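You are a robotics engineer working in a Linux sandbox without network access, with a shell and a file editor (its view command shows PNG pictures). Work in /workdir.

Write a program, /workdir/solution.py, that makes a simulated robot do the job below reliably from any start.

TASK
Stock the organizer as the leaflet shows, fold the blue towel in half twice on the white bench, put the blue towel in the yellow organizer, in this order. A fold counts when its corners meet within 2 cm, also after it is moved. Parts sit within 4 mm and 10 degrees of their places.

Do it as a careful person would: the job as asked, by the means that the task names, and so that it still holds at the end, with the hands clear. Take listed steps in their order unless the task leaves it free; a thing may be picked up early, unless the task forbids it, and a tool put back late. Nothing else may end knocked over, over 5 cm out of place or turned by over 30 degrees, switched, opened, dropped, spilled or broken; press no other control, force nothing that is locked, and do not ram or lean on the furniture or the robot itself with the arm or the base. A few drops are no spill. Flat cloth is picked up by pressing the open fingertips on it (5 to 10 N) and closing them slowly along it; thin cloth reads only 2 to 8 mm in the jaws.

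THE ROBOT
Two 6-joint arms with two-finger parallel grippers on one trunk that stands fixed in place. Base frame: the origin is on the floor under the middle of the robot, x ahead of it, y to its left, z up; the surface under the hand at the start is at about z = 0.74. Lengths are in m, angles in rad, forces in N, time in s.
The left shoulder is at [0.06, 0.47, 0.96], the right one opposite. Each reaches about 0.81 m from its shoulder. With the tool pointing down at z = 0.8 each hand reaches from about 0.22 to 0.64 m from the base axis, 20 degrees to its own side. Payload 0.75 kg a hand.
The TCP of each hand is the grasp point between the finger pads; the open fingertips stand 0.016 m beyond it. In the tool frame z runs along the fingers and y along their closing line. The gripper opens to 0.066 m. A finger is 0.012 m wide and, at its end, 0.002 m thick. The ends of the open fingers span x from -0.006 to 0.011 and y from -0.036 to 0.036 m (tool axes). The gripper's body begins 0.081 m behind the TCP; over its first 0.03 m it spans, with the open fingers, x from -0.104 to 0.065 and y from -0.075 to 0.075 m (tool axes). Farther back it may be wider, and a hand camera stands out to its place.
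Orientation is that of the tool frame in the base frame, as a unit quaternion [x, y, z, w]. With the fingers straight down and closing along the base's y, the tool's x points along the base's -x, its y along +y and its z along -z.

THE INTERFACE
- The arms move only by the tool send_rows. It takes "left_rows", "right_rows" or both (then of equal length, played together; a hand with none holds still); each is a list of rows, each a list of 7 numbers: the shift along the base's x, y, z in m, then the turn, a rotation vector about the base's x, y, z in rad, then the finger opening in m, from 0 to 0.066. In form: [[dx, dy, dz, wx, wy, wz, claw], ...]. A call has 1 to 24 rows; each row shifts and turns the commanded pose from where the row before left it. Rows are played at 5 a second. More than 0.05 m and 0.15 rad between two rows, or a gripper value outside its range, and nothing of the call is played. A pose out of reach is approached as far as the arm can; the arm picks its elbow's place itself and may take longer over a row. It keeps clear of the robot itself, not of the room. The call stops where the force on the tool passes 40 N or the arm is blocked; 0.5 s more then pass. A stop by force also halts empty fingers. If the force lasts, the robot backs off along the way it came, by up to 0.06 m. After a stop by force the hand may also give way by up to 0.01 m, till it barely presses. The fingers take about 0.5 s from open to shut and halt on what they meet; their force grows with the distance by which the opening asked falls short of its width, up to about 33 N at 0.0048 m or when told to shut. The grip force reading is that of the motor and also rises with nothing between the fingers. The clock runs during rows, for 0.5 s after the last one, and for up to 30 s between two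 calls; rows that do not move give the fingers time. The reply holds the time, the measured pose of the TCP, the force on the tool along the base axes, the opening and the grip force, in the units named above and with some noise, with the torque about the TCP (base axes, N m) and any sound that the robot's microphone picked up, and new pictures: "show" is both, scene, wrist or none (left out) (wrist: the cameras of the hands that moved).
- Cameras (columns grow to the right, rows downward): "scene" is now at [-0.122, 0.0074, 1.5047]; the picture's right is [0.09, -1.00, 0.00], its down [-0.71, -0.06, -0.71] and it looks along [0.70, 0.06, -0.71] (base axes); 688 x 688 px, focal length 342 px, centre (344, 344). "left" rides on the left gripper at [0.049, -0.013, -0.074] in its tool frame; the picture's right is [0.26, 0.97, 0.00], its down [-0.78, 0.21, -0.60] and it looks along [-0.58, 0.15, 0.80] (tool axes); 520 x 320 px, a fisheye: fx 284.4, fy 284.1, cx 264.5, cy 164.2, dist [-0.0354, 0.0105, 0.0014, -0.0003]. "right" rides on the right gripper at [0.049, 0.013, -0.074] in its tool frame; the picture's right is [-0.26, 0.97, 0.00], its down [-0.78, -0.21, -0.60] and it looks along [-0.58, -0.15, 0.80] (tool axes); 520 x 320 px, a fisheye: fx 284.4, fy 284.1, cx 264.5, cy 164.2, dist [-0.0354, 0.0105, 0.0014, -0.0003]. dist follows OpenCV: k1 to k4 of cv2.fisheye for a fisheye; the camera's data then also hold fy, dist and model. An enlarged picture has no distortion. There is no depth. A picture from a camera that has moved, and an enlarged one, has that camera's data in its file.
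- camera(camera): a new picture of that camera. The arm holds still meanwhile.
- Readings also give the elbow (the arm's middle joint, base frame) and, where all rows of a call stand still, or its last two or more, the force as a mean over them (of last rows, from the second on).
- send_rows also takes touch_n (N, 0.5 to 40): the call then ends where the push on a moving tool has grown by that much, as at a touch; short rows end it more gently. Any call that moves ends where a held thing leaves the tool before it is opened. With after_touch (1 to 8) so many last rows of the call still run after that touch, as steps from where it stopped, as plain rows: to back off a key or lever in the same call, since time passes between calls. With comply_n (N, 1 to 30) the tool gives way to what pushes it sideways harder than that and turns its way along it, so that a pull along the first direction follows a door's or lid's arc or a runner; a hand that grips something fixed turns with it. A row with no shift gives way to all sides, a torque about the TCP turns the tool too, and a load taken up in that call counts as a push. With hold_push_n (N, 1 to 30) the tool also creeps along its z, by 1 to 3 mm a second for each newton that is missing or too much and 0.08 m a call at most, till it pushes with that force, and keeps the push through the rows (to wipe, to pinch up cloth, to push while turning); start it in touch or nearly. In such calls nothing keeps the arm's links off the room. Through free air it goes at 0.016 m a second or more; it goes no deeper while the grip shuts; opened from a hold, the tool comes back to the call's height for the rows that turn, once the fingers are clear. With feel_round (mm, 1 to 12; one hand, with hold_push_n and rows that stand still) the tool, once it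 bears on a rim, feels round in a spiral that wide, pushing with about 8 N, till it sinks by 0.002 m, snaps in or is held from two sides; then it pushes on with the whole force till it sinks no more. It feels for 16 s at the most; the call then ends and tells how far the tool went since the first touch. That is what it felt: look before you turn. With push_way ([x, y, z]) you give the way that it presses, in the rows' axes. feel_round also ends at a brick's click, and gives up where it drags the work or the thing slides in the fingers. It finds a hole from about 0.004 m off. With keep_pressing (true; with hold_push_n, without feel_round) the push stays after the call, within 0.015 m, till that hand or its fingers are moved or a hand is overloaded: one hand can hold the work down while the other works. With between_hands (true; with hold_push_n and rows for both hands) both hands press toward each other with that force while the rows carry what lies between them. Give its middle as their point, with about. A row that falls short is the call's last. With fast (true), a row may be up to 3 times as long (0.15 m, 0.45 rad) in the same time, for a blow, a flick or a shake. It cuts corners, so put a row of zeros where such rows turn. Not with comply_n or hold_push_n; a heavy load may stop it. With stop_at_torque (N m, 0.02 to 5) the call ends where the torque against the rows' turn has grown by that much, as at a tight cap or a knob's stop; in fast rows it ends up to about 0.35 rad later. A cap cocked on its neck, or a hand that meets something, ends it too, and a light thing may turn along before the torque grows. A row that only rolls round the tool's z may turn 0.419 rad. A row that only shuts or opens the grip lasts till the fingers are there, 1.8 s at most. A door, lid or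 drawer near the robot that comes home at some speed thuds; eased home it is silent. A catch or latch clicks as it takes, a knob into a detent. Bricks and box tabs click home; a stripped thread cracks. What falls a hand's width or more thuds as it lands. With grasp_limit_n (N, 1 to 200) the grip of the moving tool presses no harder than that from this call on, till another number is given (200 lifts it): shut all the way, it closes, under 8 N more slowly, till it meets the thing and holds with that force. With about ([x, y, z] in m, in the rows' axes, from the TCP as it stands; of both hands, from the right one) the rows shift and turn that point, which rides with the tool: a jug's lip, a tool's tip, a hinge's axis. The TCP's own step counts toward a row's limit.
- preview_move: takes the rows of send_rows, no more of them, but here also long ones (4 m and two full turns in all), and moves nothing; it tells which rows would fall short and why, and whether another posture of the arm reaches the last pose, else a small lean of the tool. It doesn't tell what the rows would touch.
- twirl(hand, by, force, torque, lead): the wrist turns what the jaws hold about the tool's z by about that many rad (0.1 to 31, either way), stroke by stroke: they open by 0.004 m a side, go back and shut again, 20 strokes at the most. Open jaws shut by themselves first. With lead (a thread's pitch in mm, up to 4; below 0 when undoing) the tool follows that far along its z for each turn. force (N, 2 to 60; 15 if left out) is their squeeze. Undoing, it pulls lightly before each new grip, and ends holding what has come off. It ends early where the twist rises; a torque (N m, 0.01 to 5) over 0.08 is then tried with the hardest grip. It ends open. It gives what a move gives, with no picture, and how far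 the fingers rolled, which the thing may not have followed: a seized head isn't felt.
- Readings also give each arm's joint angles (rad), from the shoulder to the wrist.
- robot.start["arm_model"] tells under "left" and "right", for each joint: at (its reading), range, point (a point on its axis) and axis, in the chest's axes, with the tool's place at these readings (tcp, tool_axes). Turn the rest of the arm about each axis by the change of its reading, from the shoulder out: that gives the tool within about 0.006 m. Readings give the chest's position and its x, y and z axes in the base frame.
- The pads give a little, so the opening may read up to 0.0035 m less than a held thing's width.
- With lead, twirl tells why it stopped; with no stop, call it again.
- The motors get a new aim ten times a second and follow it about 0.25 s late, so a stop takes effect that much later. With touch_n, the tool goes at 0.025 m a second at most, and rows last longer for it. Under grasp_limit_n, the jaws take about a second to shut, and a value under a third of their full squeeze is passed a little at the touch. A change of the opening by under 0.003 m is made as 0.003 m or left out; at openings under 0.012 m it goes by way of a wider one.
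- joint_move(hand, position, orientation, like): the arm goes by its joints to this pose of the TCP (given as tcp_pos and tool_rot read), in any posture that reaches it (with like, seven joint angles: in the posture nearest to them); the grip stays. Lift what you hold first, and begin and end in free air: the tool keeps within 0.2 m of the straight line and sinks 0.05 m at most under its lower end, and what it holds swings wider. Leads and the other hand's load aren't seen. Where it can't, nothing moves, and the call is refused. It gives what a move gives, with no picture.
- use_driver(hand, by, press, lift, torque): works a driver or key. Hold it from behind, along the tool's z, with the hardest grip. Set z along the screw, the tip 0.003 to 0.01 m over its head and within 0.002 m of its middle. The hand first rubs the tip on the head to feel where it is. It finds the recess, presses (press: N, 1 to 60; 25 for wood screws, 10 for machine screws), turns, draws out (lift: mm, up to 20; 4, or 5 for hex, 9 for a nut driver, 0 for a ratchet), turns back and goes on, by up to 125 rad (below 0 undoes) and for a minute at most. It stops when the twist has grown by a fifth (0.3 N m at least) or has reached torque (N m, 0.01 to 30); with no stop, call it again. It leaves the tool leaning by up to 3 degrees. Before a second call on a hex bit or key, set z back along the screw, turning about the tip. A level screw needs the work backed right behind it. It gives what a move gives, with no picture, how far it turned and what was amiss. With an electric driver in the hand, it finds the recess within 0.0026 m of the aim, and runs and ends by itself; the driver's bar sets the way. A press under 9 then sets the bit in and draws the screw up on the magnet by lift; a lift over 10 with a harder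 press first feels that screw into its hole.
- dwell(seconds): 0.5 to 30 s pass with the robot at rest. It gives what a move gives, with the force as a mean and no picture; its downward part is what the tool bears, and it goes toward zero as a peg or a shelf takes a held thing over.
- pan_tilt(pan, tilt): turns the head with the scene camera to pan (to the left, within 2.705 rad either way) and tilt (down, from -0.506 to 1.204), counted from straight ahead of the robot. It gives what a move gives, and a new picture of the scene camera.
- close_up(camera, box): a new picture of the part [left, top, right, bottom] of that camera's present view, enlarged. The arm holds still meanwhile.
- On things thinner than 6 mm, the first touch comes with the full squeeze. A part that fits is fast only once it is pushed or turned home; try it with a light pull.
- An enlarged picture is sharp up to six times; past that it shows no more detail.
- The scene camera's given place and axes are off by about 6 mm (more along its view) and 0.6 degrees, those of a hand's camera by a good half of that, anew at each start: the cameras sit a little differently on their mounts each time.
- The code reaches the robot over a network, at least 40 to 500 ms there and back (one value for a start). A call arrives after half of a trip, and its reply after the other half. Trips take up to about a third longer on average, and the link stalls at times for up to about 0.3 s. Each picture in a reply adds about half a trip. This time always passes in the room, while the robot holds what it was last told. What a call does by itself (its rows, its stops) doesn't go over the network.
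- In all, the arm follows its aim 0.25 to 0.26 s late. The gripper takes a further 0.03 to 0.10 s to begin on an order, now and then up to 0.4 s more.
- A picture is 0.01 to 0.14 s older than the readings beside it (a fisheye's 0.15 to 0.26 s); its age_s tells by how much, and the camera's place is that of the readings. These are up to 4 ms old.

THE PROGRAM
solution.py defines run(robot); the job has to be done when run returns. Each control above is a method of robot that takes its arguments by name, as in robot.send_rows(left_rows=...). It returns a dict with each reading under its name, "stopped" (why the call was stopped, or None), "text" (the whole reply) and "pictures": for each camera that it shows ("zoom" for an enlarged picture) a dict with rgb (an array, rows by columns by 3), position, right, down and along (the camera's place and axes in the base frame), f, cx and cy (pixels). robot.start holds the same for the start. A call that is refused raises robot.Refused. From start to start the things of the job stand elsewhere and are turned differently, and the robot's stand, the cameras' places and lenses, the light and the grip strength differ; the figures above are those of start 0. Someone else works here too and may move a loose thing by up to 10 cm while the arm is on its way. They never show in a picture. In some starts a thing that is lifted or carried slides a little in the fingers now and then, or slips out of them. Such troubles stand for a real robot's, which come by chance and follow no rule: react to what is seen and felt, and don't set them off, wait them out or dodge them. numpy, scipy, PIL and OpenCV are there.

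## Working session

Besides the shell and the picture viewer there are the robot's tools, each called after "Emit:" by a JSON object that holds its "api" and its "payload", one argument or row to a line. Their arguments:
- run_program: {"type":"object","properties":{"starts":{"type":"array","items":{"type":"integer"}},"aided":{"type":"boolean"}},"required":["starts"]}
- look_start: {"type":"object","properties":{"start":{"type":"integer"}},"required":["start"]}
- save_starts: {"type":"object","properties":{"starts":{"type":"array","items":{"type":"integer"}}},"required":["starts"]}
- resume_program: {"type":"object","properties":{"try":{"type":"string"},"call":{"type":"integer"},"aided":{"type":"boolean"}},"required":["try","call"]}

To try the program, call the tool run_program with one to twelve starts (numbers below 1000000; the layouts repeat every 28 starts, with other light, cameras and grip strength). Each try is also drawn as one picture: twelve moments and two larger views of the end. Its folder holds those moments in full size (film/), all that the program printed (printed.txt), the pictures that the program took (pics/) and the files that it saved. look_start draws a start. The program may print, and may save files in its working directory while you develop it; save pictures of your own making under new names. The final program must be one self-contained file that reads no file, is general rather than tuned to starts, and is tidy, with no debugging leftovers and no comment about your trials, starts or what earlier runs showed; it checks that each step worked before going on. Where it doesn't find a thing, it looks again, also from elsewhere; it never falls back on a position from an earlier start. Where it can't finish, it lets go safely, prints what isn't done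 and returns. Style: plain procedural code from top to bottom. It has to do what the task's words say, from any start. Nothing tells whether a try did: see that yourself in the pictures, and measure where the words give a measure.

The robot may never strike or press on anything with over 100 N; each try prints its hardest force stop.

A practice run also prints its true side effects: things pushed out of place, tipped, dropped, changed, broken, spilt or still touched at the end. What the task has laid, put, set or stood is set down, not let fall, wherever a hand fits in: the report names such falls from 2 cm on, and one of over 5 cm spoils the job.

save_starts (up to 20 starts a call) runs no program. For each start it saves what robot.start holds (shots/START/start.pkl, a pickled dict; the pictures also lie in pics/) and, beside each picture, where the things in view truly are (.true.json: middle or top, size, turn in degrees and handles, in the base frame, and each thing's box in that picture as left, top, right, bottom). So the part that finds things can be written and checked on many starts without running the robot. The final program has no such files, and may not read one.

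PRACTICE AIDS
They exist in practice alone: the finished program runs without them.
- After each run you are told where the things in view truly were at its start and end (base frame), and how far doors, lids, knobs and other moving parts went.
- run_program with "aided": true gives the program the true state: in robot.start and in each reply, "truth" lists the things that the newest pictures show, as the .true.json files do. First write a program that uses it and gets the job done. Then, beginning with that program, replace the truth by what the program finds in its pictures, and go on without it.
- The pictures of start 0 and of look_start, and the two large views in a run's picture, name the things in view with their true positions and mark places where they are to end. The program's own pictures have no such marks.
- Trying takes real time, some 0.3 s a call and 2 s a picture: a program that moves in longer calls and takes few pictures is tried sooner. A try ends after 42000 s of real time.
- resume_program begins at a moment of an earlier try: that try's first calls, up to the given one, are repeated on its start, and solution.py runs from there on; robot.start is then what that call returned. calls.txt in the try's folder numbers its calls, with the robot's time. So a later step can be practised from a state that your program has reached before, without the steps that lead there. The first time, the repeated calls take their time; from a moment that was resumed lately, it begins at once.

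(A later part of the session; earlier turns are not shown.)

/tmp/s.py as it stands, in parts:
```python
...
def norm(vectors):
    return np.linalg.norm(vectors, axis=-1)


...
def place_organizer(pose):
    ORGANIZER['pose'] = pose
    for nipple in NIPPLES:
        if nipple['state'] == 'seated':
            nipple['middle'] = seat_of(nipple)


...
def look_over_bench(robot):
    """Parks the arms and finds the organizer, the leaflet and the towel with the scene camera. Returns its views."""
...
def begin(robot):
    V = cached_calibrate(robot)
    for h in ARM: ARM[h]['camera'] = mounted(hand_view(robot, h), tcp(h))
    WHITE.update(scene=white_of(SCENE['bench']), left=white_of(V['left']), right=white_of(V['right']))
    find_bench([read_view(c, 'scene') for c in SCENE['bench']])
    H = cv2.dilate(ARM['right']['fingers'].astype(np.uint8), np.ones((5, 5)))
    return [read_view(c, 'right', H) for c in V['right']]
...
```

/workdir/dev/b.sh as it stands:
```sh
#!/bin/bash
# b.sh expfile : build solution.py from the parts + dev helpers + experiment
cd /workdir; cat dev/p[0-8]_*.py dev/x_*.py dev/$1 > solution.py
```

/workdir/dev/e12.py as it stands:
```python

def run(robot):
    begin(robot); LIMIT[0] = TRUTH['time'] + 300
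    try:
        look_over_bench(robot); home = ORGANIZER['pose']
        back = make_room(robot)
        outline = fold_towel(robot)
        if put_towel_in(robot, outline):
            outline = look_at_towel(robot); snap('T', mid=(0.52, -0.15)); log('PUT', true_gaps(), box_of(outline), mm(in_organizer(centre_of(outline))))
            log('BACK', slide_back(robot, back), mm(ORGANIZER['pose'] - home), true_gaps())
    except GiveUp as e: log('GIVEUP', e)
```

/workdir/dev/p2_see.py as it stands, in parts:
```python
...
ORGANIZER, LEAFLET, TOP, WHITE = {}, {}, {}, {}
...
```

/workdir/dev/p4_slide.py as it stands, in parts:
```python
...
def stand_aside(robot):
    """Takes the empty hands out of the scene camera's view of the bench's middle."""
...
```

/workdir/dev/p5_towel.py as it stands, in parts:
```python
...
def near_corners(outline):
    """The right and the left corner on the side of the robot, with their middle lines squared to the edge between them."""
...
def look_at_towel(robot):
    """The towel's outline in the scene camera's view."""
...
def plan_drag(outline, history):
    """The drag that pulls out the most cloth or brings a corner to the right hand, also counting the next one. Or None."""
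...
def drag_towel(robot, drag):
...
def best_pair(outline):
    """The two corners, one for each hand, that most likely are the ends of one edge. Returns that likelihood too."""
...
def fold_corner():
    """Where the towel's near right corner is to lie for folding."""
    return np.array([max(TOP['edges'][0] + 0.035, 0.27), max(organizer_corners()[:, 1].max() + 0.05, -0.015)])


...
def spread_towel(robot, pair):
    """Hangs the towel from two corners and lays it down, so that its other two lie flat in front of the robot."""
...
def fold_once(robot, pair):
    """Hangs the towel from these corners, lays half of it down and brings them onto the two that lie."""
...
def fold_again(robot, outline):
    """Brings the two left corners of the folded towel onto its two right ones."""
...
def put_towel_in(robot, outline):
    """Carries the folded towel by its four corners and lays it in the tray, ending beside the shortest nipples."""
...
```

```bash
cd /workdir && cat > dev/t12.py <<'EOF'

def run(robot):
    global corner_in, towel_outline, look_at_towel, edge_points
    begin(robot); look_over_bench(robot)
    print('org', ORGANIZER['pose'])
    outline = look_at_towel(robot)
    print(best_pair(outline)[0], plan_drag(outline, []) is not None)
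    home = ORGANIZER['pose']
    place_organizer(ORGANIZER['pose'] - [0, 0.27, 0])
    corner_in = lambda cam, c: c['point']
    def rect(x0, y0, x1, y1):
        P = np.array([(x0, y0), (x1, y0), (x1, y1), (x0, y1)])
        return np.vstack([np.linspace(a, b, int(norm(a - b) / 0.002), endpoint=False) for a, b in zip(P, np.roll(P, -1, 0))])
    x, y = fold_corner(); print('fold corner', x, y)
    R = rect(x, y, x + 0.26, y + 0.33)
    towel_outline = lambda cam: R
    score, pair = best_pair(R); print(score, pair)
    d = plan_drag(R, []); print(d and (d['hand'], d['end']))
    if d: drag_towel(robot, d)
    stand_aside(robot)
    spread_towel(robot, pair); stand_aside(robot)
    print('fold', fold_once(robot, near_corners(R))); stand_aside(robot)
    R = rect(x, y, x + 0.15, y + 0.33)
    print('fold2', fold_again(robot, R)); stand_aside(robot)
    R = rect(x, y, x + 0.15, y + 0.165)
    print('put', put_towel_in(robot, R)); stand_aside(robot)
EOF
dev/b.sh t12.py && time python3 dev/mock.py 0 && cat /tmp/mock/999_start0/log.txt | cut -c1-200
```

```text
org [0.4679 0.0223 0.1413]
0 True
fold corner 0.28661369719879726 -0.015
1.0 {'right': {'point': array([ 0.2866, -0.015 ]), 'inward': array([0.7071, 0.7071]), 'angle': np.float64(1.5707963267948966), 'straight': [0.256, 0.304], 'quality': np.float64(1.0)}, 'left': {'point': array([0.2866, 0.315 ]), 'inward': array([ 0.7071, -0.7071]), 'angle': np.float64(1.5707963267948966), 'straight': [0.304, 0.256], 'quality': np.float64(1.0)}}
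('left', array([0.6642, 0.4642]))
fold True
fold2 True
put True
mock ok: calls 106 sim s 163 pics 30
10    nip left 1 seen [0, 0] lean 0.00 c2[-28,-76,-1]
12     down [-8, 0, -8]
15     closed left 0.002 c2[-21,-68,-29] moved [-2, -2, 28]
20    placed [-3, 1, -20] [0.002] 
23    pressed [-2, -1, -11] 
33    nip right 1 seen [0, 0] lean 0.00 c1[126,299,22]
36     down [1, 5, -1]
39     closed right 0.002 c1[115,283,-8] moved [5, 10, 30]
41    nip left 1 seen [0, 0] lean 0.00 c1[126,-31,22]
44     down [4, -2, -3]
47     closed left 0.002 c1[110,-20,4] moved [10, -5, 18]
51    curtain [449, 367, 741, 412, 284, 764, 518, 239, 741, 595, 463, 741] [0.002, 0.002] 
55    lying ([287, 315], '90', [304, 256], 'c1[126,-31,22]') ([287, -15], '90', [256, 304], 'c1[126,299,22]') [330]
68    nip right 1 seen [0, 0] lean 0.00 c1[126,299,22]
71     down [2, 4, -1]
74     closed right 0.002 c1[115,283,-9] moved [5, 10, 31]
74       edge -1 [-3] -0.30 0
74       edge 1 [-3] -0.30 0
76    nip left 1 seen [0, 0] lean 0.00 c1[126,-31,22]
79     down [4, -3, -3]
82     closed left 0.002 c1[111,-8,4] moved [8, -18, 18]
82       edge -1 [-3] -0.30 0
82       edge 1 [17] 0.15 6
82   held width [313, 291]
85    curtain [449, 367, 741, 412, 284, 764, 518, 239, 741, 595, 463, 741] [0.002, 0.002] 
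89    lying ([287, 315], '90', [304, 256], 'c1[126,-31,22]') ([287, -15], '90', [256, 304], 'c1[126,299,22]') [330]
92    low [449, 367, 741, 412, 284, 764, 518, 239, 741, 595, 463, 741] [0.002, 0.002] 
95    placed [4, -3, 1] [5, 11, 24] [0.002, 0.002] 
98    pressed [-3, 3, -9] [-4, -11, -33] 
108    nip left 2 seen [0, 0] lean 0.00 c1[126,-31,22]
110     down [4, -4, -2]
113     closed left 0.002 c1[111,-18,4] moved [8, -7, 18]
113       edge -1 [-3] -0.30 0
113       edge 1 [3] 0.20 5
117    f2 [449, 367, 741, 412, 284, 764, 518, 239, 741, 595, 463, 741] [0.002, 0.009] 
119    placed [-1, 0, 0] [0.002] 
122    pressed [1, 0, -8] 
133    nip right 4 seen [0, 0] lean 0.00 c1[126,299,22]
136     down [-4, -9, -24]
140     closed right 0.002 c1[120,294,-7] moved [-2, -3, 29]
140       edge -1 [-3] -0.30 0
140       edge 1 [-3] -0.30 0
141    lifted [449, 367, 741, 412, 284, 764, 518, 239, 741, 595, 463, 741] [0.009, 0.002] 
155    placed [-1, 0, 0] [0.002] 
157    pressed [0, -1, -8] 
real	0m12.120s
user	0m11.152s
sys	0m0.536s
```

```bash
cd /workdir && dev/b.sh e12.py && python3 -c "import ast;ast.parse(open('solution.py').read())"
```

```text
(no output)
```

Emit:
{"api": "run_program", "payload": {
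  "starts": [0,1,2,3,4,6,7,8,9,13,21,23],
  "aided": true
}}

```text
start 0: the program ran to its end; ended at 305 s after 142 calls; force stops 2, the hardest at 40 N; side effects: none; picture: runs/026_start0/film.png
truly, at the start (base frame, m): yellow organizer middle [0.462, 0.026, 0.755], turned -81.0 degrees; brass pipe nipple middle [0.318, -0.196, 0.759], turned -177.0 degrees; brass pipe nipple middle [0.632, -0.241, 0.765], turned 127.0 degrees; brass pipe nipple middle [0.553, -0.187, 0.772], turned 106.0 degrees; brass pipe nipple middle [0.576, -0.286, 0.778], turned -31.0 degrees; brass pipe nipple middle [0.661, -0.173, 0.784], turned -54.0 degrees; brass pipe nipple middle [0.438, -0.279, 0.791], turned -87.0 degrees; black pipe nipple middle [0.552, -0.35, 0.759], turned -84.0 degrees; black pipe nipple middle [0.343, -0.355, 0.765], turned -179.0 degrees; black pipe nipple middle [0.451, -0.177, 0.772], turned -65.0 degrees; black pipe nipple middle [0.296, -0.277, 0.778], turned 66.0 degrees; black pipe nipple middle [0.35, -0.257, 0.784], turned 119.0 degrees; black pipe nipple middle [0.504, -0.215, 0.791], turned 176.0 degrees; blue towel middle [0.475, 0.37, 0.755], its own corners [[0.439, 0.372, 0.741], [0.402, 0.289, 0.764], [0.508, 0.244, 0.741], [0.585, 0.468, 0.741]], 36% lying open; white bench top [0.595, 0.215, 0.74], turned -90.0 degrees; yellow organizer top [0.516, 0.034, 0.744], turned -81.0 degrees
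truly, at the end (base frame, m): yellow organizer middle [0.486, 0.029, 0.755], turned -82.0 degrees; brass pipe nipple middle [0.318, -0.196, 0.759], turned -177.0 degrees; brass pipe nipple middle [0.654, -0.355, 0.765], turned 128.0 degrees; brass pipe nipple middle [0.586, -0.371, 0.772], turned 109.0 degrees; brass pipe nipple middle [0.606, -0.364, 0.778], turned -6.0 degrees; brass pipe nipple middle [0.694, -0.348, 0.784], turned -63.0 degrees; brass pipe nipple middle [0.451, -0.141, 0.764], turned -113.0 degrees; black pipe nipple middle [0.561, -0.366, 0.759], turned -117.0 degrees; black pipe nipple middle [0.341, -0.359, 0.765], turned 176.0 degrees; black pipe nipple middle [0.532, -0.357, 0.753], turned 175.0 degrees; black pipe nipple middle [0.296, -0.277, 0.778], turned 66.0 degrees; black pipe nipple middle [0.374, -0.403, 0.784], turned 113.0 degrees; black pipe nipple middle [0.615, -0.326, 0.753], turned -71.0 degrees; blue towel middle [0.573, 0.041, 0.761], its own corners [[0.446, 0.11, 0.753], [0.606, 0.068, 0.755], [0.529, 0.161, 0.763], [0.576, 0.058, 0.746]], 31% lying open; white bench top [0.595, 0.215, 0.74], turned -90.0 degrees; yellow organizer top [0.54, 0.037, 0.744], turned -82.0 degrees

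start 1: the program ran to its end; ended at 259 s after 130 calls; force stops 1, the hardest at 41 N; side effects: none; picture: runs/026_start1/film.png
truly, at the start (base frame, m): yellow organizer middle [0.446, -0.05, 0.755], turned -85.0 degrees; brass pipe nipple middle [0.336, -0.472, 0.759], turned 51.0 degrees; brass pipe nipple middle [0.516, -0.472, 0.765], turned -138.0 degrees; brass pipe nipple middle [0.331, -0.346, 0.772], turned -148.0 degrees; brass pipe nipple middle [0.554, -0.382, 0.778], turned -109.0 degrees; brass pipe nipple middle [0.467, -0.331, 0.784], turned -79.0 degrees; brass pipe nipple middle [0.523, -0.337, 0.791], turned -104.0 degrees; black pipe nipple middle [0.323, -0.417, 0.759], turned 140.0 degrees; black pipe nipple middle [0.461, -0.405, 0.765], turned -107.0 degrees; black pipe nipple middle [0.614, -0.409, 0.772], turned -130.0 degrees; black pipe nipple middle [0.602, -0.286, 0.778], turned -171.0 degrees; black pipe nipple middle [0.404, -0.255, 0.784], turned 164.0 degrees; black pipe nipple middle [0.399, -0.379, 0.791], turned -154.0 degrees; blue towel middle [0.504, 0.28, 0.757], its own corners [[0.467, 0.289, 0.741], [0.41, 0.219, 0.771], [0.48, 0.223, 0.769], [0.613, 0.371, 0.741]], 29% lying open; white bench top [0.595, 0.115, 0.74], turned -90.0 degrees; yellow organizer top [0.501, -0.045, 0.744], turned -85.0 degrees
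truly, at the end (base frame, m): yellow organizer middle [0.411, -0.041, 0.755], turned -67.0 degrees; brass pipe nipple middle [0.336, -0.472, 0.759], turned 51.0 degrees; brass pipe nipple middle [0.511, -0.479, 0.765], turned -136.0 degrees; brass pipe nipple middle [0.335, -0.388, 0.772], turned -150.0 degrees; brass pipe nipple middle [0.591, -0.417, 0.75], turned -141.0 degrees; brass pipe nipple middle [0.482, -0.162, 0.75], turned -67.0 degrees; brass pipe nipple middle [0.531, -0.468, 0.75], turned -125.0 degrees; black pipe nipple middle [0.323, -0.417, 0.759], turned 140.0 degrees; black pipe nipple middle [0.461, -0.405, 0.765], turned -107.0 degrees; black pipe nipple middle [0.654, -0.406, 0.753], turned -106.0 degrees; black pipe nipple middle [0.611, -0.361, 0.778], turned -168.0 degrees; black pipe nipple middle [0.438, -0.337, 0.753], turned 175.0 degrees; black pipe nipple middle [0.376, -0.299, 0.753], turned 178.0 degrees; blue towel middle [0.467, -0.022, 0.76], its own corners [[0.33, 0.013, 0.757], [0.361, 0.015, 0.759], [0.5, -0.112, 0.746], [0.477, -0.014, 0.746]], 28% lying open; white bench top [0.595, 0.115, 0.74], turned -90.0 degrees; yellow organizer top [0.462, -0.02, 0.744], turned -67.0 degrees

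start 2: the program ran to its end; ended at 203 s after 111 calls; force stops 1, the hardest at 40 N; side effects: none; picture: runs/026_start2/film.png
truly, at the start (base frame, m): yellow organizer middle [0.496, -0.048, 0.755], turned -92.0 degrees; brass pipe nipple middle [0.428, -0.571, 0.759], turned -101.0 degrees; brass pipe nipple middle [0.574, -0.489, 0.765], turned -70.0 degrees; brass pipe nipple middle [0.501, -0.33, 0.772], turned 42.0 degrees; brass pipe nipple middle [0.412, -0.303, 0.778], turned -93.0 degrees; brass pipe nipple middle [0.498, -0.497, 0.784], turned -75.0 degrees; brass pipe nipple middle [0.469, -0.414, 0.791], turned -71.0 degrees; black pipe nipple middle [0.575, -0.31, 0.759], turned -9.0 degrees; black pipe nipple middle [0.295, -0.163, 0.765], turned -162.0 degrees; black pipe nipple middle [0.402, -0.382, 0.772], turned 151.0 degrees; black pipe nipple middle [0.494, -0.55, 0.778], turned 115.0 degrees; black pipe nipple middle [0.408, -0.444, 0.784], turned 148.0 degrees; black pipe nipple middle [0.682, -0.489, 0.791], turned -122.0 degrees; blue towel middle [0.528, 0.185, 0.757], its own corners [[0.49, 0.174, 0.741], [0.49, 0.097, 0.776], [0.531, 0.08, 0.779], [0.66, 0.287, 0.741]], 37% lying open; white bench top [0.595, 0.015, 0.74], turned -90.0 degrees; yellow organizer top [0.551, -0.05, 0.744], turned -92.0 degrees
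truly, at the end (base frame, m): yellow organizer middle [0.497, -0.193, 0.755], turned -87.0 degrees; brass pipe nipple middle [0.428, -0.571, 0.759], turned -101.0 degrees; brass pipe nipple middle [0.574, -0.489, 0.765], turned -70.0 degrees; brass pipe nipple middle [0.501, -0.332, 0.772], turned 42.0 degrees; brass pipe nipple middle [0.469, -0.414, 0.791], turned -71.0 degrees; black pipe nipple middle [0.576, -0.332, 0.759], turned -10.0 degrees; black pipe nipple middle [0.295, -0.163, 0.765], turned -162.0 degrees; black pipe nipple middle [0.402, -0.382, 0.772], turned 151.0 degrees; black pipe nipple middle [0.408, -0.444, 0.784], turned 148.0 degrees; black pipe nipple middle [0.682, -0.489, 0.791], turned -122.0 degrees; blue towel middle [0.31, 0.054, 0.747], its own corners [[0.234, -0.039, 0.741], [0.248, 0.01, 0.742], [0.242, -0.004, 0.741], [0.26, -0.028, 0.756]], 26% lying open; white bench top [0.595, 0.015, 0.74], turned -90.0 degrees; yellow organizer top [0.552, -0.191, 0.744], turned -87.0 degrees; aerator middle [0.405, 0.885, 0.749], turned -90.0 degrees

start 3: the program ran to its end; ended at 309 s after 145 calls; force stops 0; side effects: shop towel is still touched; picture: runs/026_start3/film.png
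truly, at the start (base frame, m): yellow organizer middle [0.454, 0.026, 0.755], turned -97.0 degrees; brass pipe nipple middle [0.612, -0.342, 0.759], turned -51.0 degrees; brass pipe nipple middle [0.526, -0.206, 0.765], turned -89.0 degrees; brass pipe nipple middle [0.437, -0.463, 0.772], turned 41.0 degrees; brass pipe nipple middle [0.469, -0.266, 0.778], turned -14.0 degrees; brass pipe nipple middle [0.562, -0.349, 0.784], turned -77.0 degrees; brass pipe nipple middle [0.322, -0.283, 0.791], turned -83.0 degrees; black pipe nipple middle [0.282, -0.424, 0.759], turned -104.0 degrees; black pipe nipple middle [0.622, -0.466, 0.765], turned -30.0 degrees; black pipe nipple middle [0.497, -0.489, 0.772], turned 43.0 degrees; black pipe nipple middle [0.578, -0.289, 0.778], turned 92.0 degrees; black pipe nipple middle [0.479, -0.374, 0.784], turned -3.0 degrees; black pipe nipple middle [0.708, -0.415, 0.791], turned 74.0 degrees; blue towel middle [0.442, 0.368, 0.759], its own corners [[0.412, 0.346, 0.741], [0.407, 0.279, 0.771], [0.415, 0.29, 0.766], [0.477, 0.482, 0.741]], 27% lying open; white bench top [0.595, 0.115, 0.74], turned -90.0 degrees; yellow organizer top [0.508, 0.019, 0.744], turned -97.0 degrees
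truly, at the end (base frame, m): yellow organizer middle [0.445, -0.219, 0.755], turned -90.0 degrees; brass pipe nipple middle [0.437, -0.463, 0.772], turned 41.0 degrees; brass pipe nipple middle [0.56, -0.357, 0.784], turned -80.0 degrees; brass pipe nipple middle [0.325, -0.358, 0.791], turned -85.0 degrees; black pipe nipple middle [0.282, -0.424, 0.759], turned -104.0 degrees; black pipe nipple middle [0.622, -0.466, 0.765], turned -30.0 degrees; black pipe nipple middle [0.583, -0.36, 0.778], turned 85.0 degrees; black pipe nipple middle [0.708, -0.415, 0.791], turned 74.0 degrees; blue towel middle [0.522, 0.148, 0.759], its own corners [[0.488, 0.076, 0.741], [0.517, -0.037, 0.742], [0.522, 0.275, 0.743], [0.489, 0.279, 0.741]], 25% lying open; yellow organizer top [0.5, -0.219, 0.744], turned -90.0 degrees; leaflet middle [0.785, -0.149, 0.873], turned -99.0 degrees; aerator middle [0.405, 0.985, 0.749], turned -90.0 degrees

start 4: the program ran to its end; ended at 310 s after 132 calls; force stops 0; side effects: shop towel is still touched; picture: runs/026_start4/film.png
truly, at the start (base frame, m): yellow organizer middle [0.461, -0.116, 0.755], turned -77.0 degrees; brass pipe nipple middle [0.355, -0.426, 0.759], turned -150.0 degrees; brass pipe nipple middle [0.473, -0.485, 0.765], turned -69.0 degrees; brass pipe nipple middle [0.483, -0.543, 0.772], turned 27.0 degrees; brass pipe nipple middle [0.467, -0.326, 0.778], turned -135.0 degrees; brass pipe nipple middle [0.417, -0.4, 0.784], turned -84.0 degrees; brass pipe nipple middle [0.46, -0.404, 0.791], turned -114.0 degrees; black pipe nipple middle [0.606, -0.369, 0.759], turned -52.0 degrees; black pipe nipple middle [0.307, -0.377, 0.765], turned 61.0 degrees; black pipe nipple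 middle [0.297, -0.431, 0.772], turned -125.0 degrees; black pipe nipple middle [0.533, -0.572, 0.778], turned -158.0 degrees; black pipe nipple middle [0.301, -0.547, 0.784], turned -127.0 degrees; black pipe nipple middle [0.285, -0.485, 0.791], turned -60.0 degrees; blue towel middle [0.546, 0.248, 0.757], its own corners [[0.511, 0.255, 0.741], [0.455, 0.204, 0.759], [0.48, 0.204, 0.758], [0.665, 0.303, 0.741]], 30% lying open; white bench top [0.595, 0.015, 0.74], turned -90.0 degrees; yellow organizer top [0.515, -0.103, 0.744], turned -77.0 degrees
truly, at the end (base frame, m): yellow organizer middle [0.475, -0.206, 0.755], turned -88.0 degrees; brass pipe nipple middle [0.355, -0.426, 0.759], turned -150.0 degrees; brass pipe nipple middle [0.483, -0.543, 0.772], turned 27.0 degrees; brass pipe nipple middle [0.417, -0.4, 0.784], turned -84.0 degrees; black pipe nipple middle [0.606, -0.369, 0.759], turned -52.0 degrees; black pipe nipple middle [0.307, -0.377, 0.765], turned 61.0 degrees; black pipe nipple middle [0.297, -0.431, 0.772], turned -125.0 degrees; black pipe nipple middle [0.533, -0.572, 0.778], turned -158.0 degrees; black pipe nipple middle [0.301, -0.547, 0.784], turned -127.0 degrees; black pipe nipple middle [0.285, -0.485, 0.791], turned -60.0 degrees; blue towel middle [0.416, 0.152, 0.743], its own corners [[0.218, 0.113, 0.744], [0.452, -0.019, 0.765], [0.54, 0.087, 0.743], [0.328, 0.255, 0.757]], 72% lying open; white bench top [0.595, 0.015, 0.74], turned -90.0 degrees; yellow organizer top [0.53, -0.203, 0.744], turned -88.0 degrees; aerator middle [0.405, 0.885, 0.749], turned -90.0 degrees; leaflet middle [0.793, -0.164, 0.873], turned -95.0 degrees

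start 6: the program ran to its end; ended at 307 s after 130 calls; force stops 0; side effects: none; picture: runs/026_start6/film.png
truly, at the start (base frame, m): yellow organizer middle [0.545, 0.011, 0.755], turned 4.0 degrees; brass pipe nipple middle [0.48, -0.306, 0.759], turned -107.0 degrees; brass pipe nipple middle [0.571, -0.476, 0.765], turned 33.0 degrees; brass pipe nipple middle [0.42, -0.244, 0.772], turned 158.0 degrees; brass pipe nipple middle [0.664, -0.391, 0.778], turned -115.0 degrees; brass pipe nipple middle [0.544, -0.302, 0.784], turned -59.0 degrees; brass pipe nipple middle [0.573, -0.247, 0.791], turned -77.0 degrees; black pipe nipple middle [0.694, -0.209, 0.759], turned 169.0 degrees; black pipe nipple middle [0.39, -0.454, 0.765], turned 31.0 degrees; black pipe nipple middle [0.612, -0.393, 0.772], turned -93.0 degrees; black pipe nipple middle [0.657, -0.459, 0.778], turned -100.0 degrees; black pipe nipple middle [0.497, -0.37, 0.784], turned 50.0 degrees; black pipe nipple middle [0.487, -0.462, 0.791], turned -159.0 degrees; blue towel middle [0.6, 0.361, 0.758], its own corners [[0.577, 0.347, 0.741], [0.552, 0.28, 0.76], [0.653, 0.236, 0.741], [0.686, 0.464, 0.741]], 31% lying open; white bench top [0.695, 0.115, 0.74], turned -90.0 degrees; yellow organizer top [0.541, 0.066, 0.744], turned 4.0 degrees
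truly, at the end (base frame, m): yellow organizer middle [0.485, -0.221, 0.755], turned -3.0 degrees; brass pipe nipple middle [0.469, -0.395, 0.759], turned -116.0 degrees; brass pipe nipple middle [0.571, -0.476, 0.765], turned 33.0 degrees; brass pipe nipple middle [0.412, -0.392, 0.772], turned 167.0 degrees; brass pipe nipple middle [0.664, -0.391, 0.778], turned -115.0 degrees; brass pipe nipple middle [0.54, -0.399, 0.784], turned -57.0 degrees; brass pipe nipple middle [0.569, -0.401, 0.791], turned -79.0 degrees; black pipe nipple middle [0.694, -0.209, 0.759], turned 169.0 degrees; black pipe nipple middle [0.39, -0.454, 0.765], turned 31.0 degrees; black pipe nipple middle [0.615, -0.399, 0.772], turned -90.0 degrees; black pipe nipple middle [0.657, -0.459, 0.778], turned -100.0 degrees; black pipe nipple middle [0.495, -0.399, 0.784], turned 54.0 degrees; black pipe nipple middle [0.487, -0.462, 0.791], turned -159.0 degrees; blue towel middle [0.472, 0.1, 0.754], its own corners [[0.487, 0.24, 0.752], [0.382, 0.0, 0.741], [0.455, 0.05, 0.757], [0.455, 0.119, 0.762]], 37% lying open; white bench top [0.695, 0.115, 0.74], turned -90.0 degrees; yellow organizer top [0.488, -0.166, 0.744], turned -3.0 degrees

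start 7: the program ran to its end; ended at 306 s after 160 calls; force stops 4, the hardest at 40 N; side effects: shop towel is still touched; picture: runs/026_start7/film.png
truly, at the start (base frame, m): yellow organizer middle [0.514, 0.013, 0.755], turned -59.0 degrees; brass pipe nipple middle [0.39, -0.431, 0.759], turned -79.0 degrees; brass pipe nipple middle [0.627, -0.418, 0.765], turned -92.0 degrees; brass pipe nipple middle [0.658, -0.353, 0.772], turned 11.0 degrees; brass pipe nipple middle [0.317, -0.402, 0.778], turned -113.0 degrees; brass pipe nipple middle [0.546, -0.348, 0.784], turned -71.0 degrees; brass pipe nipple middle [0.603, -0.295, 0.791], turned -93.0 degrees; black pipe nipple middle [0.33, -0.281, 0.759], turned -46.0 degrees; black pipe nipple middle [0.455, -0.307, 0.765], turned 80.0 degrees; black pipe nipple middle [0.506, -0.253, 0.772], turned -53.0 degrees; black pipe nipple middle [0.413, -0.247, 0.778], turned 46.0 degrees; black pipe nipple middle [0.685, -0.255, 0.784], turned 71.0 degrees; black pipe nipple middle [0.376, -0.366, 0.791], turned -1.0 degrees; blue towel middle [0.542, 0.415, 0.759], its own corners [[0.508, 0.411, 0.741], [0.472, 0.345, 0.779], [0.486, 0.354, 0.769], [0.66, 0.499, 0.741]], 28% lying open; white bench top [0.645, 0.165, 0.74], turned -90.0 degrees; yellow organizer top [0.561, 0.041, 0.744], turned -59.0 degrees
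truly, at the end (base frame, m): yellow organizer middle [0.577, -0.188, 0.755], turned -81.0 degrees; brass pipe nipple middle [0.39, -0.431, 0.759], turned -79.0 degrees; brass pipe nipple middle [0.627, -0.418, 0.765], turned -92.0 degrees; brass pipe nipple middle [0.658, -0.353, 0.772], turned 11.0 degrees; brass pipe nipple middle [0.317, -0.402, 0.778], turned -113.0 degrees; brass pipe nipple middle [0.546, -0.348, 0.784], turned -71.0 degrees; brass pipe nipple middle [0.608, -0.323, 0.791], turned -94.0 degrees; black pipe nipple middle [0.33, -0.281, 0.759], turned -46.0 degrees; black pipe nipple middle [0.463, -0.349, 0.765], turned 81.0 degrees; black pipe nipple middle [0.52, -0.34, 0.772], turned -51.0 degrees; black pipe nipple middle [0.404, -0.255, 0.778], turned 37.0 degrees; black pipe nipple middle [0.696, -0.312, 0.784], turned 62.0 degrees; black pipe nipple middle [0.376, -0.366, 0.791], turned -1.0 degrees; blue towel middle [0.655, -0.177, 0.761], its own corners [[0.556, -0.129, 0.769], [0.64, -0.243, 0.745], [0.706, -0.291, 0.745], [0.565, -0.126, 0.752]], 25% lying open; white bench top [0.645, 0.165, 0.74], turned -90.0 degrees; yellow organizer top [0.631, -0.179, 0.744], turned -81.0 degrees

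start 8: the program ran to its end; ended at 279 s after 133 calls; force stops 4, the hardest at 47 N; side effects: none; picture: runs/026_start8/film.png
truly, at the start (base frame, m): yellow organizer middle [0.463, 0.069, 0.755], turned -90.0 degrees; brass pipe nipple middle [0.351, -0.344, 0.759], turned -5.0 degrees; brass pipe nipple middle [0.392, -0.268, 0.765], turned 15.0 degrees; brass pipe nipple middle [0.575, -0.324, 0.772], turned -14.0 degrees; brass pipe nipple middle [0.585, -0.185, 0.778], turned -59.0 degrees; brass pipe nipple middle [0.66, -0.266, 0.784], turned -92.0 degrees; brass pipe nipple middle [0.402, -0.135, 0.791], turned -70.0 degrees; black pipe nipple middle [0.542, -0.383, 0.759], turned -26.0 degrees; black pipe nipple middle [0.44, -0.207, 0.765], turned 59.0 degrees; black pipe nipple middle [0.319, -0.215, 0.772], turned -148.0 degrees; black pipe nipple middle [0.31, -0.29, 0.778], turned -125.0 degrees; black pipe nipple middle [0.387, -0.215, 0.784], turned 111.0 degrees; black pipe nipple middle [0.578, -0.233, 0.791], turned -139.0 degrees; blue towel middle [0.55, 0.379, 0.755], its own corners [[0.518, 0.353, 0.741], [0.513, 0.286, 0.771], [0.61, 0.261, 0.741], [0.599, 0.508, 0.741]], 34% lying open; white bench top [0.595, 0.215, 0.74], turned -90.0 degrees; yellow organizer top [0.518, 0.069, 0.744], turned -90.0 degrees
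truly, at the end (base frame, m): yellow organizer middle [0.47, -0.21, 0.755], turned -89.0 degrees; brass pipe nipple middle [0.347, -0.361, 0.759], turned 0.0 degrees; brass pipe nipple middle [0.416, -0.352, 0.767], turned 29.0 degrees; brass pipe nipple middle [0.578, -0.386, 0.772], turned -7.0 degrees; brass pipe nipple middle [0.601, -0.36, 0.778], turned -56.0 degrees; brass pipe nipple middle [0.66, -0.266, 0.784], turned -92.0 degrees; brass pipe nipple middle [0.425, -0.381, 0.766], turned -41.0 degrees; black pipe nipple middle [0.542, -0.383, 0.759], turned -26.0 degrees; black pipe nipple middle [0.48, -0.364, 0.753], turned 65.0 degrees; black pipe nipple middle [0.325, -0.367, 0.772], turned -134.0 degrees; black pipe nipple middle [0.292, -0.353, 0.778], turned -166.0 degrees; black pipe nipple middle [0.375, -0.368, 0.784], turned 101.0 degrees; black pipe nipple middle [0.574, -0.363, 0.791], turned -164.0 degrees; blue towel middle [0.58, -0.187, 0.761], its own corners [[0.453, -0.131, 0.745], [0.583, -0.188, 0.751], [0.543, -0.06, 0.743], [0.527, -0.202, 0.746]], 31% lying open; white bench top [0.595, 0.215, 0.74], turned -90.0 degrees; yellow organizer top [0.525, -0.209, 0.744], turned -89.0 degrees

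start 9: the program ran to its end; ended at 312 s after 129 calls; force stops 0; side effects: shop towel is still touched; picture: runs/026_start9/film.png
truly, at the start (base frame, m): yellow organizer middle [0.57, 0.001, 0.755], turned -18.0 degrees; brass pipe nipple middle [0.788, -0.383, 0.759], turned -65.0 degrees; brass pipe nipple middle [0.569, -0.362, 0.765], turned 12.0 degrees; brass pipe nipple middle [0.57, -0.409, 0.772], turned -169.0 degrees; brass pipe nipple middle [0.44, -0.252, 0.778], turned 138.0 degrees; brass pipe nipple middle [0.658, -0.392, 0.784], turned -126.0 degrees; brass pipe nipple middle [0.497, -0.302, 0.791], turned -124.0 degrees; black pipe nipple middle [0.505, -0.496, 0.759], turned -163.0 degrees; black pipe nipple middle [0.493, -0.236, 0.765], turned 21.0 degrees; black pipe nipple middle [0.426, -0.348, 0.772], turned -81.0 degrees; black pipe nipple middle [0.725, -0.25, 0.778], turned 43.0 degrees; black pipe nipple middle [0.658, -0.45, 0.784], turned 101.0 degrees; black pipe nipple middle [0.617, -0.306, 0.791], turned -48.0 degrees; blue towel middle [0.629, 0.343, 0.758], its own corners [[0.595, 0.339, 0.741], [0.569, 0.258, 0.757], [0.699, 0.232, 0.741], [0.683, 0.446, 0.741]], 30% lying open; white bench top [0.695, 0.115, 0.74], turned -90.0 degrees; yellow organizer top [0.588, 0.053, 0.744], turned -18.0 degrees
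truly, at the end (base frame, m): yellow organizer middle [0.527, -0.268, 0.755], turned 7.0 degrees; brass pipe nipple middle [0.788, -0.383, 0.759], turned -65.0 degrees; brass pipe nipple middle [0.586, -0.437, 0.765], turned 3.0 degrees; brass pipe nipple middle [0.566, -0.442, 0.772], turned 174.0 degrees; brass pipe nipple middle [0.458, -0.454, 0.778], turned 142.0 degrees; brass pipe nipple middle [0.664, -0.427, 0.784], turned -134.0 degrees; brass pipe nipple middle [0.515, -0.447, 0.791], turned -126.0 degrees; black pipe nipple middle [0.505, -0.496, 0.759], turned -163.0 degrees; black pipe nipple middle [0.49, -0.452, 0.765], turned -27.0 degrees; black pipe nipple middle [0.434, -0.46, 0.772], turned -110.0 degrees; black pipe nipple middle [0.725, -0.25, 0.778], turned 43.0 degrees; black pipe nipple middle [0.658, -0.45, 0.784], turned 101.0 degrees; black pipe nipple middle [0.63, -0.434, 0.791], turned -69.0 degrees; blue towel middle [0.56, 0.119, 0.743], its own corners [[0.397, 0.086, 0.741], [0.439, 0.016, 0.75], [0.73, 0.164, 0.743], [0.621, 0.316, 0.741]], 74% lying open; white bench top [0.695, 0.115, 0.74], turned -90.0 degrees; yellow organizer top [0.52, -0.214, 0.744], turned 7.0 degrees

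start 13: the program ran to its end; ended at 391 s after 172 calls; force stops 0; side effects: shop towel is still touched; picture: runs/026_start13/film.png
truly, at the start (base frame, m): yellow organizer middle [0.549, 0.05, 0.755], turned -84.0 degrees; brass pipe nipple middle [0.365, -0.392, 0.759], turned 3.0 degrees; brass pipe nipple middle [0.513, -0.13, 0.765], turned 133.0 degrees; brass pipe nipple middle [0.49, -0.4, 0.772], turned 91.0 degrees; brass pipe nipple middle [0.671, -0.443, 0.778], turned -31.0 degrees; brass pipe nipple middle [0.747, -0.384, 0.784], turned -51.0 degrees; brass pipe nipple middle [0.493, -0.27, 0.791], turned -124.0 degrees; black pipe nipple middle [0.406, -0.346, 0.759], turned -92.0 degrees; black pipe nipple middle [0.545, -0.246, 0.765], turned -73.0 degrees; black pipe nipple middle [0.44, -0.393, 0.772], turned 69.0 degrees; black pipe nipple middle [0.525, -0.454, 0.778], turned -175.0 degrees; black pipe nipple middle [0.716, -0.496, 0.784], turned 145.0 degrees; black pipe nipple middle [0.569, -0.393, 0.791], turned 28.0 degrees; blue towel middle [0.618, 0.348, 0.758], its own corners [[0.585, 0.332, 0.741], [0.546, 0.269, 0.761], [0.642, 0.233, 0.741], [0.716, 0.42, 0.741]], 31% lying open; white bench top [0.695, 0.115, 0.74], turned -90.0 degrees; yellow organizer top [0.604, 0.056, 0.744], turned -84.0 degrees
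truly, at the end (base frame, m): yellow organizer middle [0.585, -0.226, 0.755], turned -75.0 degrees; brass pipe nipple middle [0.365, -0.392, 0.759], turned 3.0 degrees; brass pipe nipple middle [0.671, -0.443, 0.778], turned -31.0 degrees; brass pipe nipple middle [0.747, -0.384, 0.784], turned -51.0 degrees; brass pipe nipple middle [0.517, -0.386, 0.791], turned -132.0 degrees; black pipe nipple middle [0.406, -0.346, 0.759], turned -92.0 degrees; black pipe nipple middle [0.573, -0.374, 0.765], turned -87.0 degrees; black pipe nipple middle [0.716, -0.496, 0.784], turned 145.0 degrees; black pipe nipple middle [0.57, -0.4, 0.791], turned 26.0 degrees; blue towel middle [0.473, 0.157, 0.743], its own corners [[0.417, 0.324, 0.742], [0.403, 0.307, 0.74], [0.399, -0.011, 0.74], [0.409, 0.001, 0.747]], 52% lying open; white bench top [0.695, 0.115, 0.74], turned -90.0 degrees; yellow organizer top [0.638, -0.212, 0.744], turned -75.0 degrees

start 21: the program ran to its end; ended at 379 s after 162 calls; force stops 2, the hardest at 40 N; side effects: nip brass on the floor; picture: runs/026_start21/film.png
truly, at the start (base frame, m): yellow organizer middle [0.551, 0.069, 0.755], turned -87.0 degrees; brass pipe nipple middle [0.459, -0.17, 0.759], turned 138.0 degrees; brass pipe nipple middle [0.537, -0.349, 0.765], turned 120.0 degrees; brass pipe nipple middle [0.504, -0.218, 0.772], turned 123.0 degrees; brass pipe nipple middle [0.396, -0.277, 0.778], turned 5.0 degrees; brass pipe nipple middle [0.624, -0.3, 0.784], turned -90.0 degrees; brass pipe nipple middle [0.6, -0.208, 0.791], turned -80.0 degrees; black pipe nipple middle [0.713, -0.266, 0.759], turned 172.0 degrees; black pipe nipple middle [0.656, -0.213, 0.765], turned -73.0 degrees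; black pipe nipple middle [0.634, -0.15, 0.772], turned 49.0 degrees; black pipe nipple middle [0.603, -0.356, 0.778], turned -128.0 degrees; black pipe nipple middle [0.496, -0.281, 0.784], turned -35.0 degrees; black pipe nipple middle [0.436, -0.335, 0.791], turned 64.0 degrees; blue towel middle [0.541, 0.403, 0.767], its own corners [[0.524, 0.402, 0.741], [0.476, 0.335, 0.762], [0.484, 0.338, 0.763], [0.579, 0.498, 0.741]], 19% lying open; white bench top [0.695, 0.215, 0.74], turned -90.0 degrees; yellow organizer top [0.606, 0.073, 0.744], turned -87.0 degrees
truly, at the end (base frame, m): yellow organizer middle [0.583, -0.263, 0.755], turned -64.0 degrees; brass pipe nipple middle [0.577, -0.419, 0.765], turned 132.0 degrees; brass pipe nipple middle [0.559, -0.428, 0.772], turned 101.0 degrees; brass pipe nipple middle [0.394, -0.28, 0.778], turned 0.0 degrees; brass pipe nipple middle [0.657, -0.38, 0.784], turned -98.0 degrees; brass pipe nipple middle [0.639, -0.389, 0.791], turned -123.0 degrees; black pipe nipple middle [0.738, -0.345, 0.759], turned 145.0 degrees; black pipe nipple middle [0.703, -0.361, 0.765], turned -72.0 degrees; black pipe nipple middle [0.679, -0.373, 0.772], turned 25.0 degrees; black pipe nipple middle [0.619, -0.402, 0.778], turned -148.0 degrees; black pipe nipple middle [0.539, -0.48, 0.753], turned -178.0 degrees; black pipe nipple middle [0.465, -0.488, 0.753], turned 1.0 degrees; blue towel middle [0.419, 0.031, 0.754], its own corners [[0.344, -0.008, 0.657], [0.426, -0.001, 0.741], [0.457, 0.071, 0.754], [0.448, 0.131, 0.746]], 26% lying open; white bench top [0.695, 0.215, 0.74], turned -90.0 degrees; yellow organizer top [0.632, -0.239, 0.744], turned -64.0 degrees; hose cap middle [0.41, -0.68, 0.748], turned -90.0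 degrees

start 23: the program ran to its end; ended at 380 s after 176 calls; force stops 0; side effects: none; picture: runs/026_start23/film.png
truly, at the start (base frame, m): yellow organizer middle [0.513, -0.088, 0.755], turned -9.0 degrees; brass pipe nipple middle [0.446, -0.528, 0.759], turned -12.0 degrees; brass pipe nipple middle [0.487, -0.492, 0.765], turned 7.0 degrees; brass pipe nipple middle [0.614, -0.506, 0.772], turned 166.0 degrees; brass pipe nipple middle [0.395, -0.448, 0.778], turned -91.0 degrees; brass pipe nipple middle [0.507, -0.45, 0.784], turned -54.0 degrees; brass pipe nipple middle [0.435, -0.374, 0.791], turned -74.0 degrees; black pipe nipple middle [0.63, -0.369, 0.759], turned -26.0 degrees; black pipe nipple middle [0.539, -0.572, 0.765], turned 89.0 degrees; black pipe nipple middle [0.557, -0.481, 0.772], turned -109.0 degrees; black pipe nipple middle [0.474, -0.584, 0.778], turned 1.0 degrees; black pipe nipple middle [0.297, -0.368, 0.784], turned -14.0 degrees; black pipe nipple middle [0.375, -0.304, 0.791], turned -94.0 degrees; blue towel middle [0.504, 0.175, 0.758], its own corners [[0.471, 0.185, 0.741], [0.41, 0.114, 0.774], [0.471, 0.126, 0.769], [0.606, 0.26, 0.741]], 29% lying open; white bench top [0.595, 0.015, 0.74], turned -90.0 degrees; yellow organizer top [0.522, -0.033, 0.744], turned -9.0 degrees
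truly, at the end (base frame, m): yellow organizer middle [0.495, -0.264, 0.755], turned 7.0 degrees; brass pipe nipple middle [0.446, -0.528, 0.759], turned -12.0 degrees; brass pipe nipple middle [0.399, -0.459, 0.778], turned -76.0 degrees; brass pipe nipple middle [0.444, -0.447, 0.791], turned -80.0 degrees; black pipe nipple middle [0.64, -0.427, 0.759], turned -32.0 degrees; black pipe nipple middle [0.474, -0.584, 0.778], turned 1.0 degrees; black pipe nipple middle [0.297, -0.368, 0.784], turned -14.0 degrees; black pipe nipple middle [0.377, -0.451, 0.791], turned -127.0 degrees; blue towel middle [0.463, 0.145, 0.742], its own corners [[0.538, 0.3, 0.752], [0.355, 0.321, 0.743], [0.33, -0.013, 0.741], [0.506, -0.024, 0.744]], 71% lying open; white bench top [0.595, 0.015, 0.74], turned -90.0 degrees; yellow organizer top [0.489, -0.21, 0.744], turned 7.0 degrees; leaflet middle [0.803, -0.138, 0.873], turned -92.0 degrees
```

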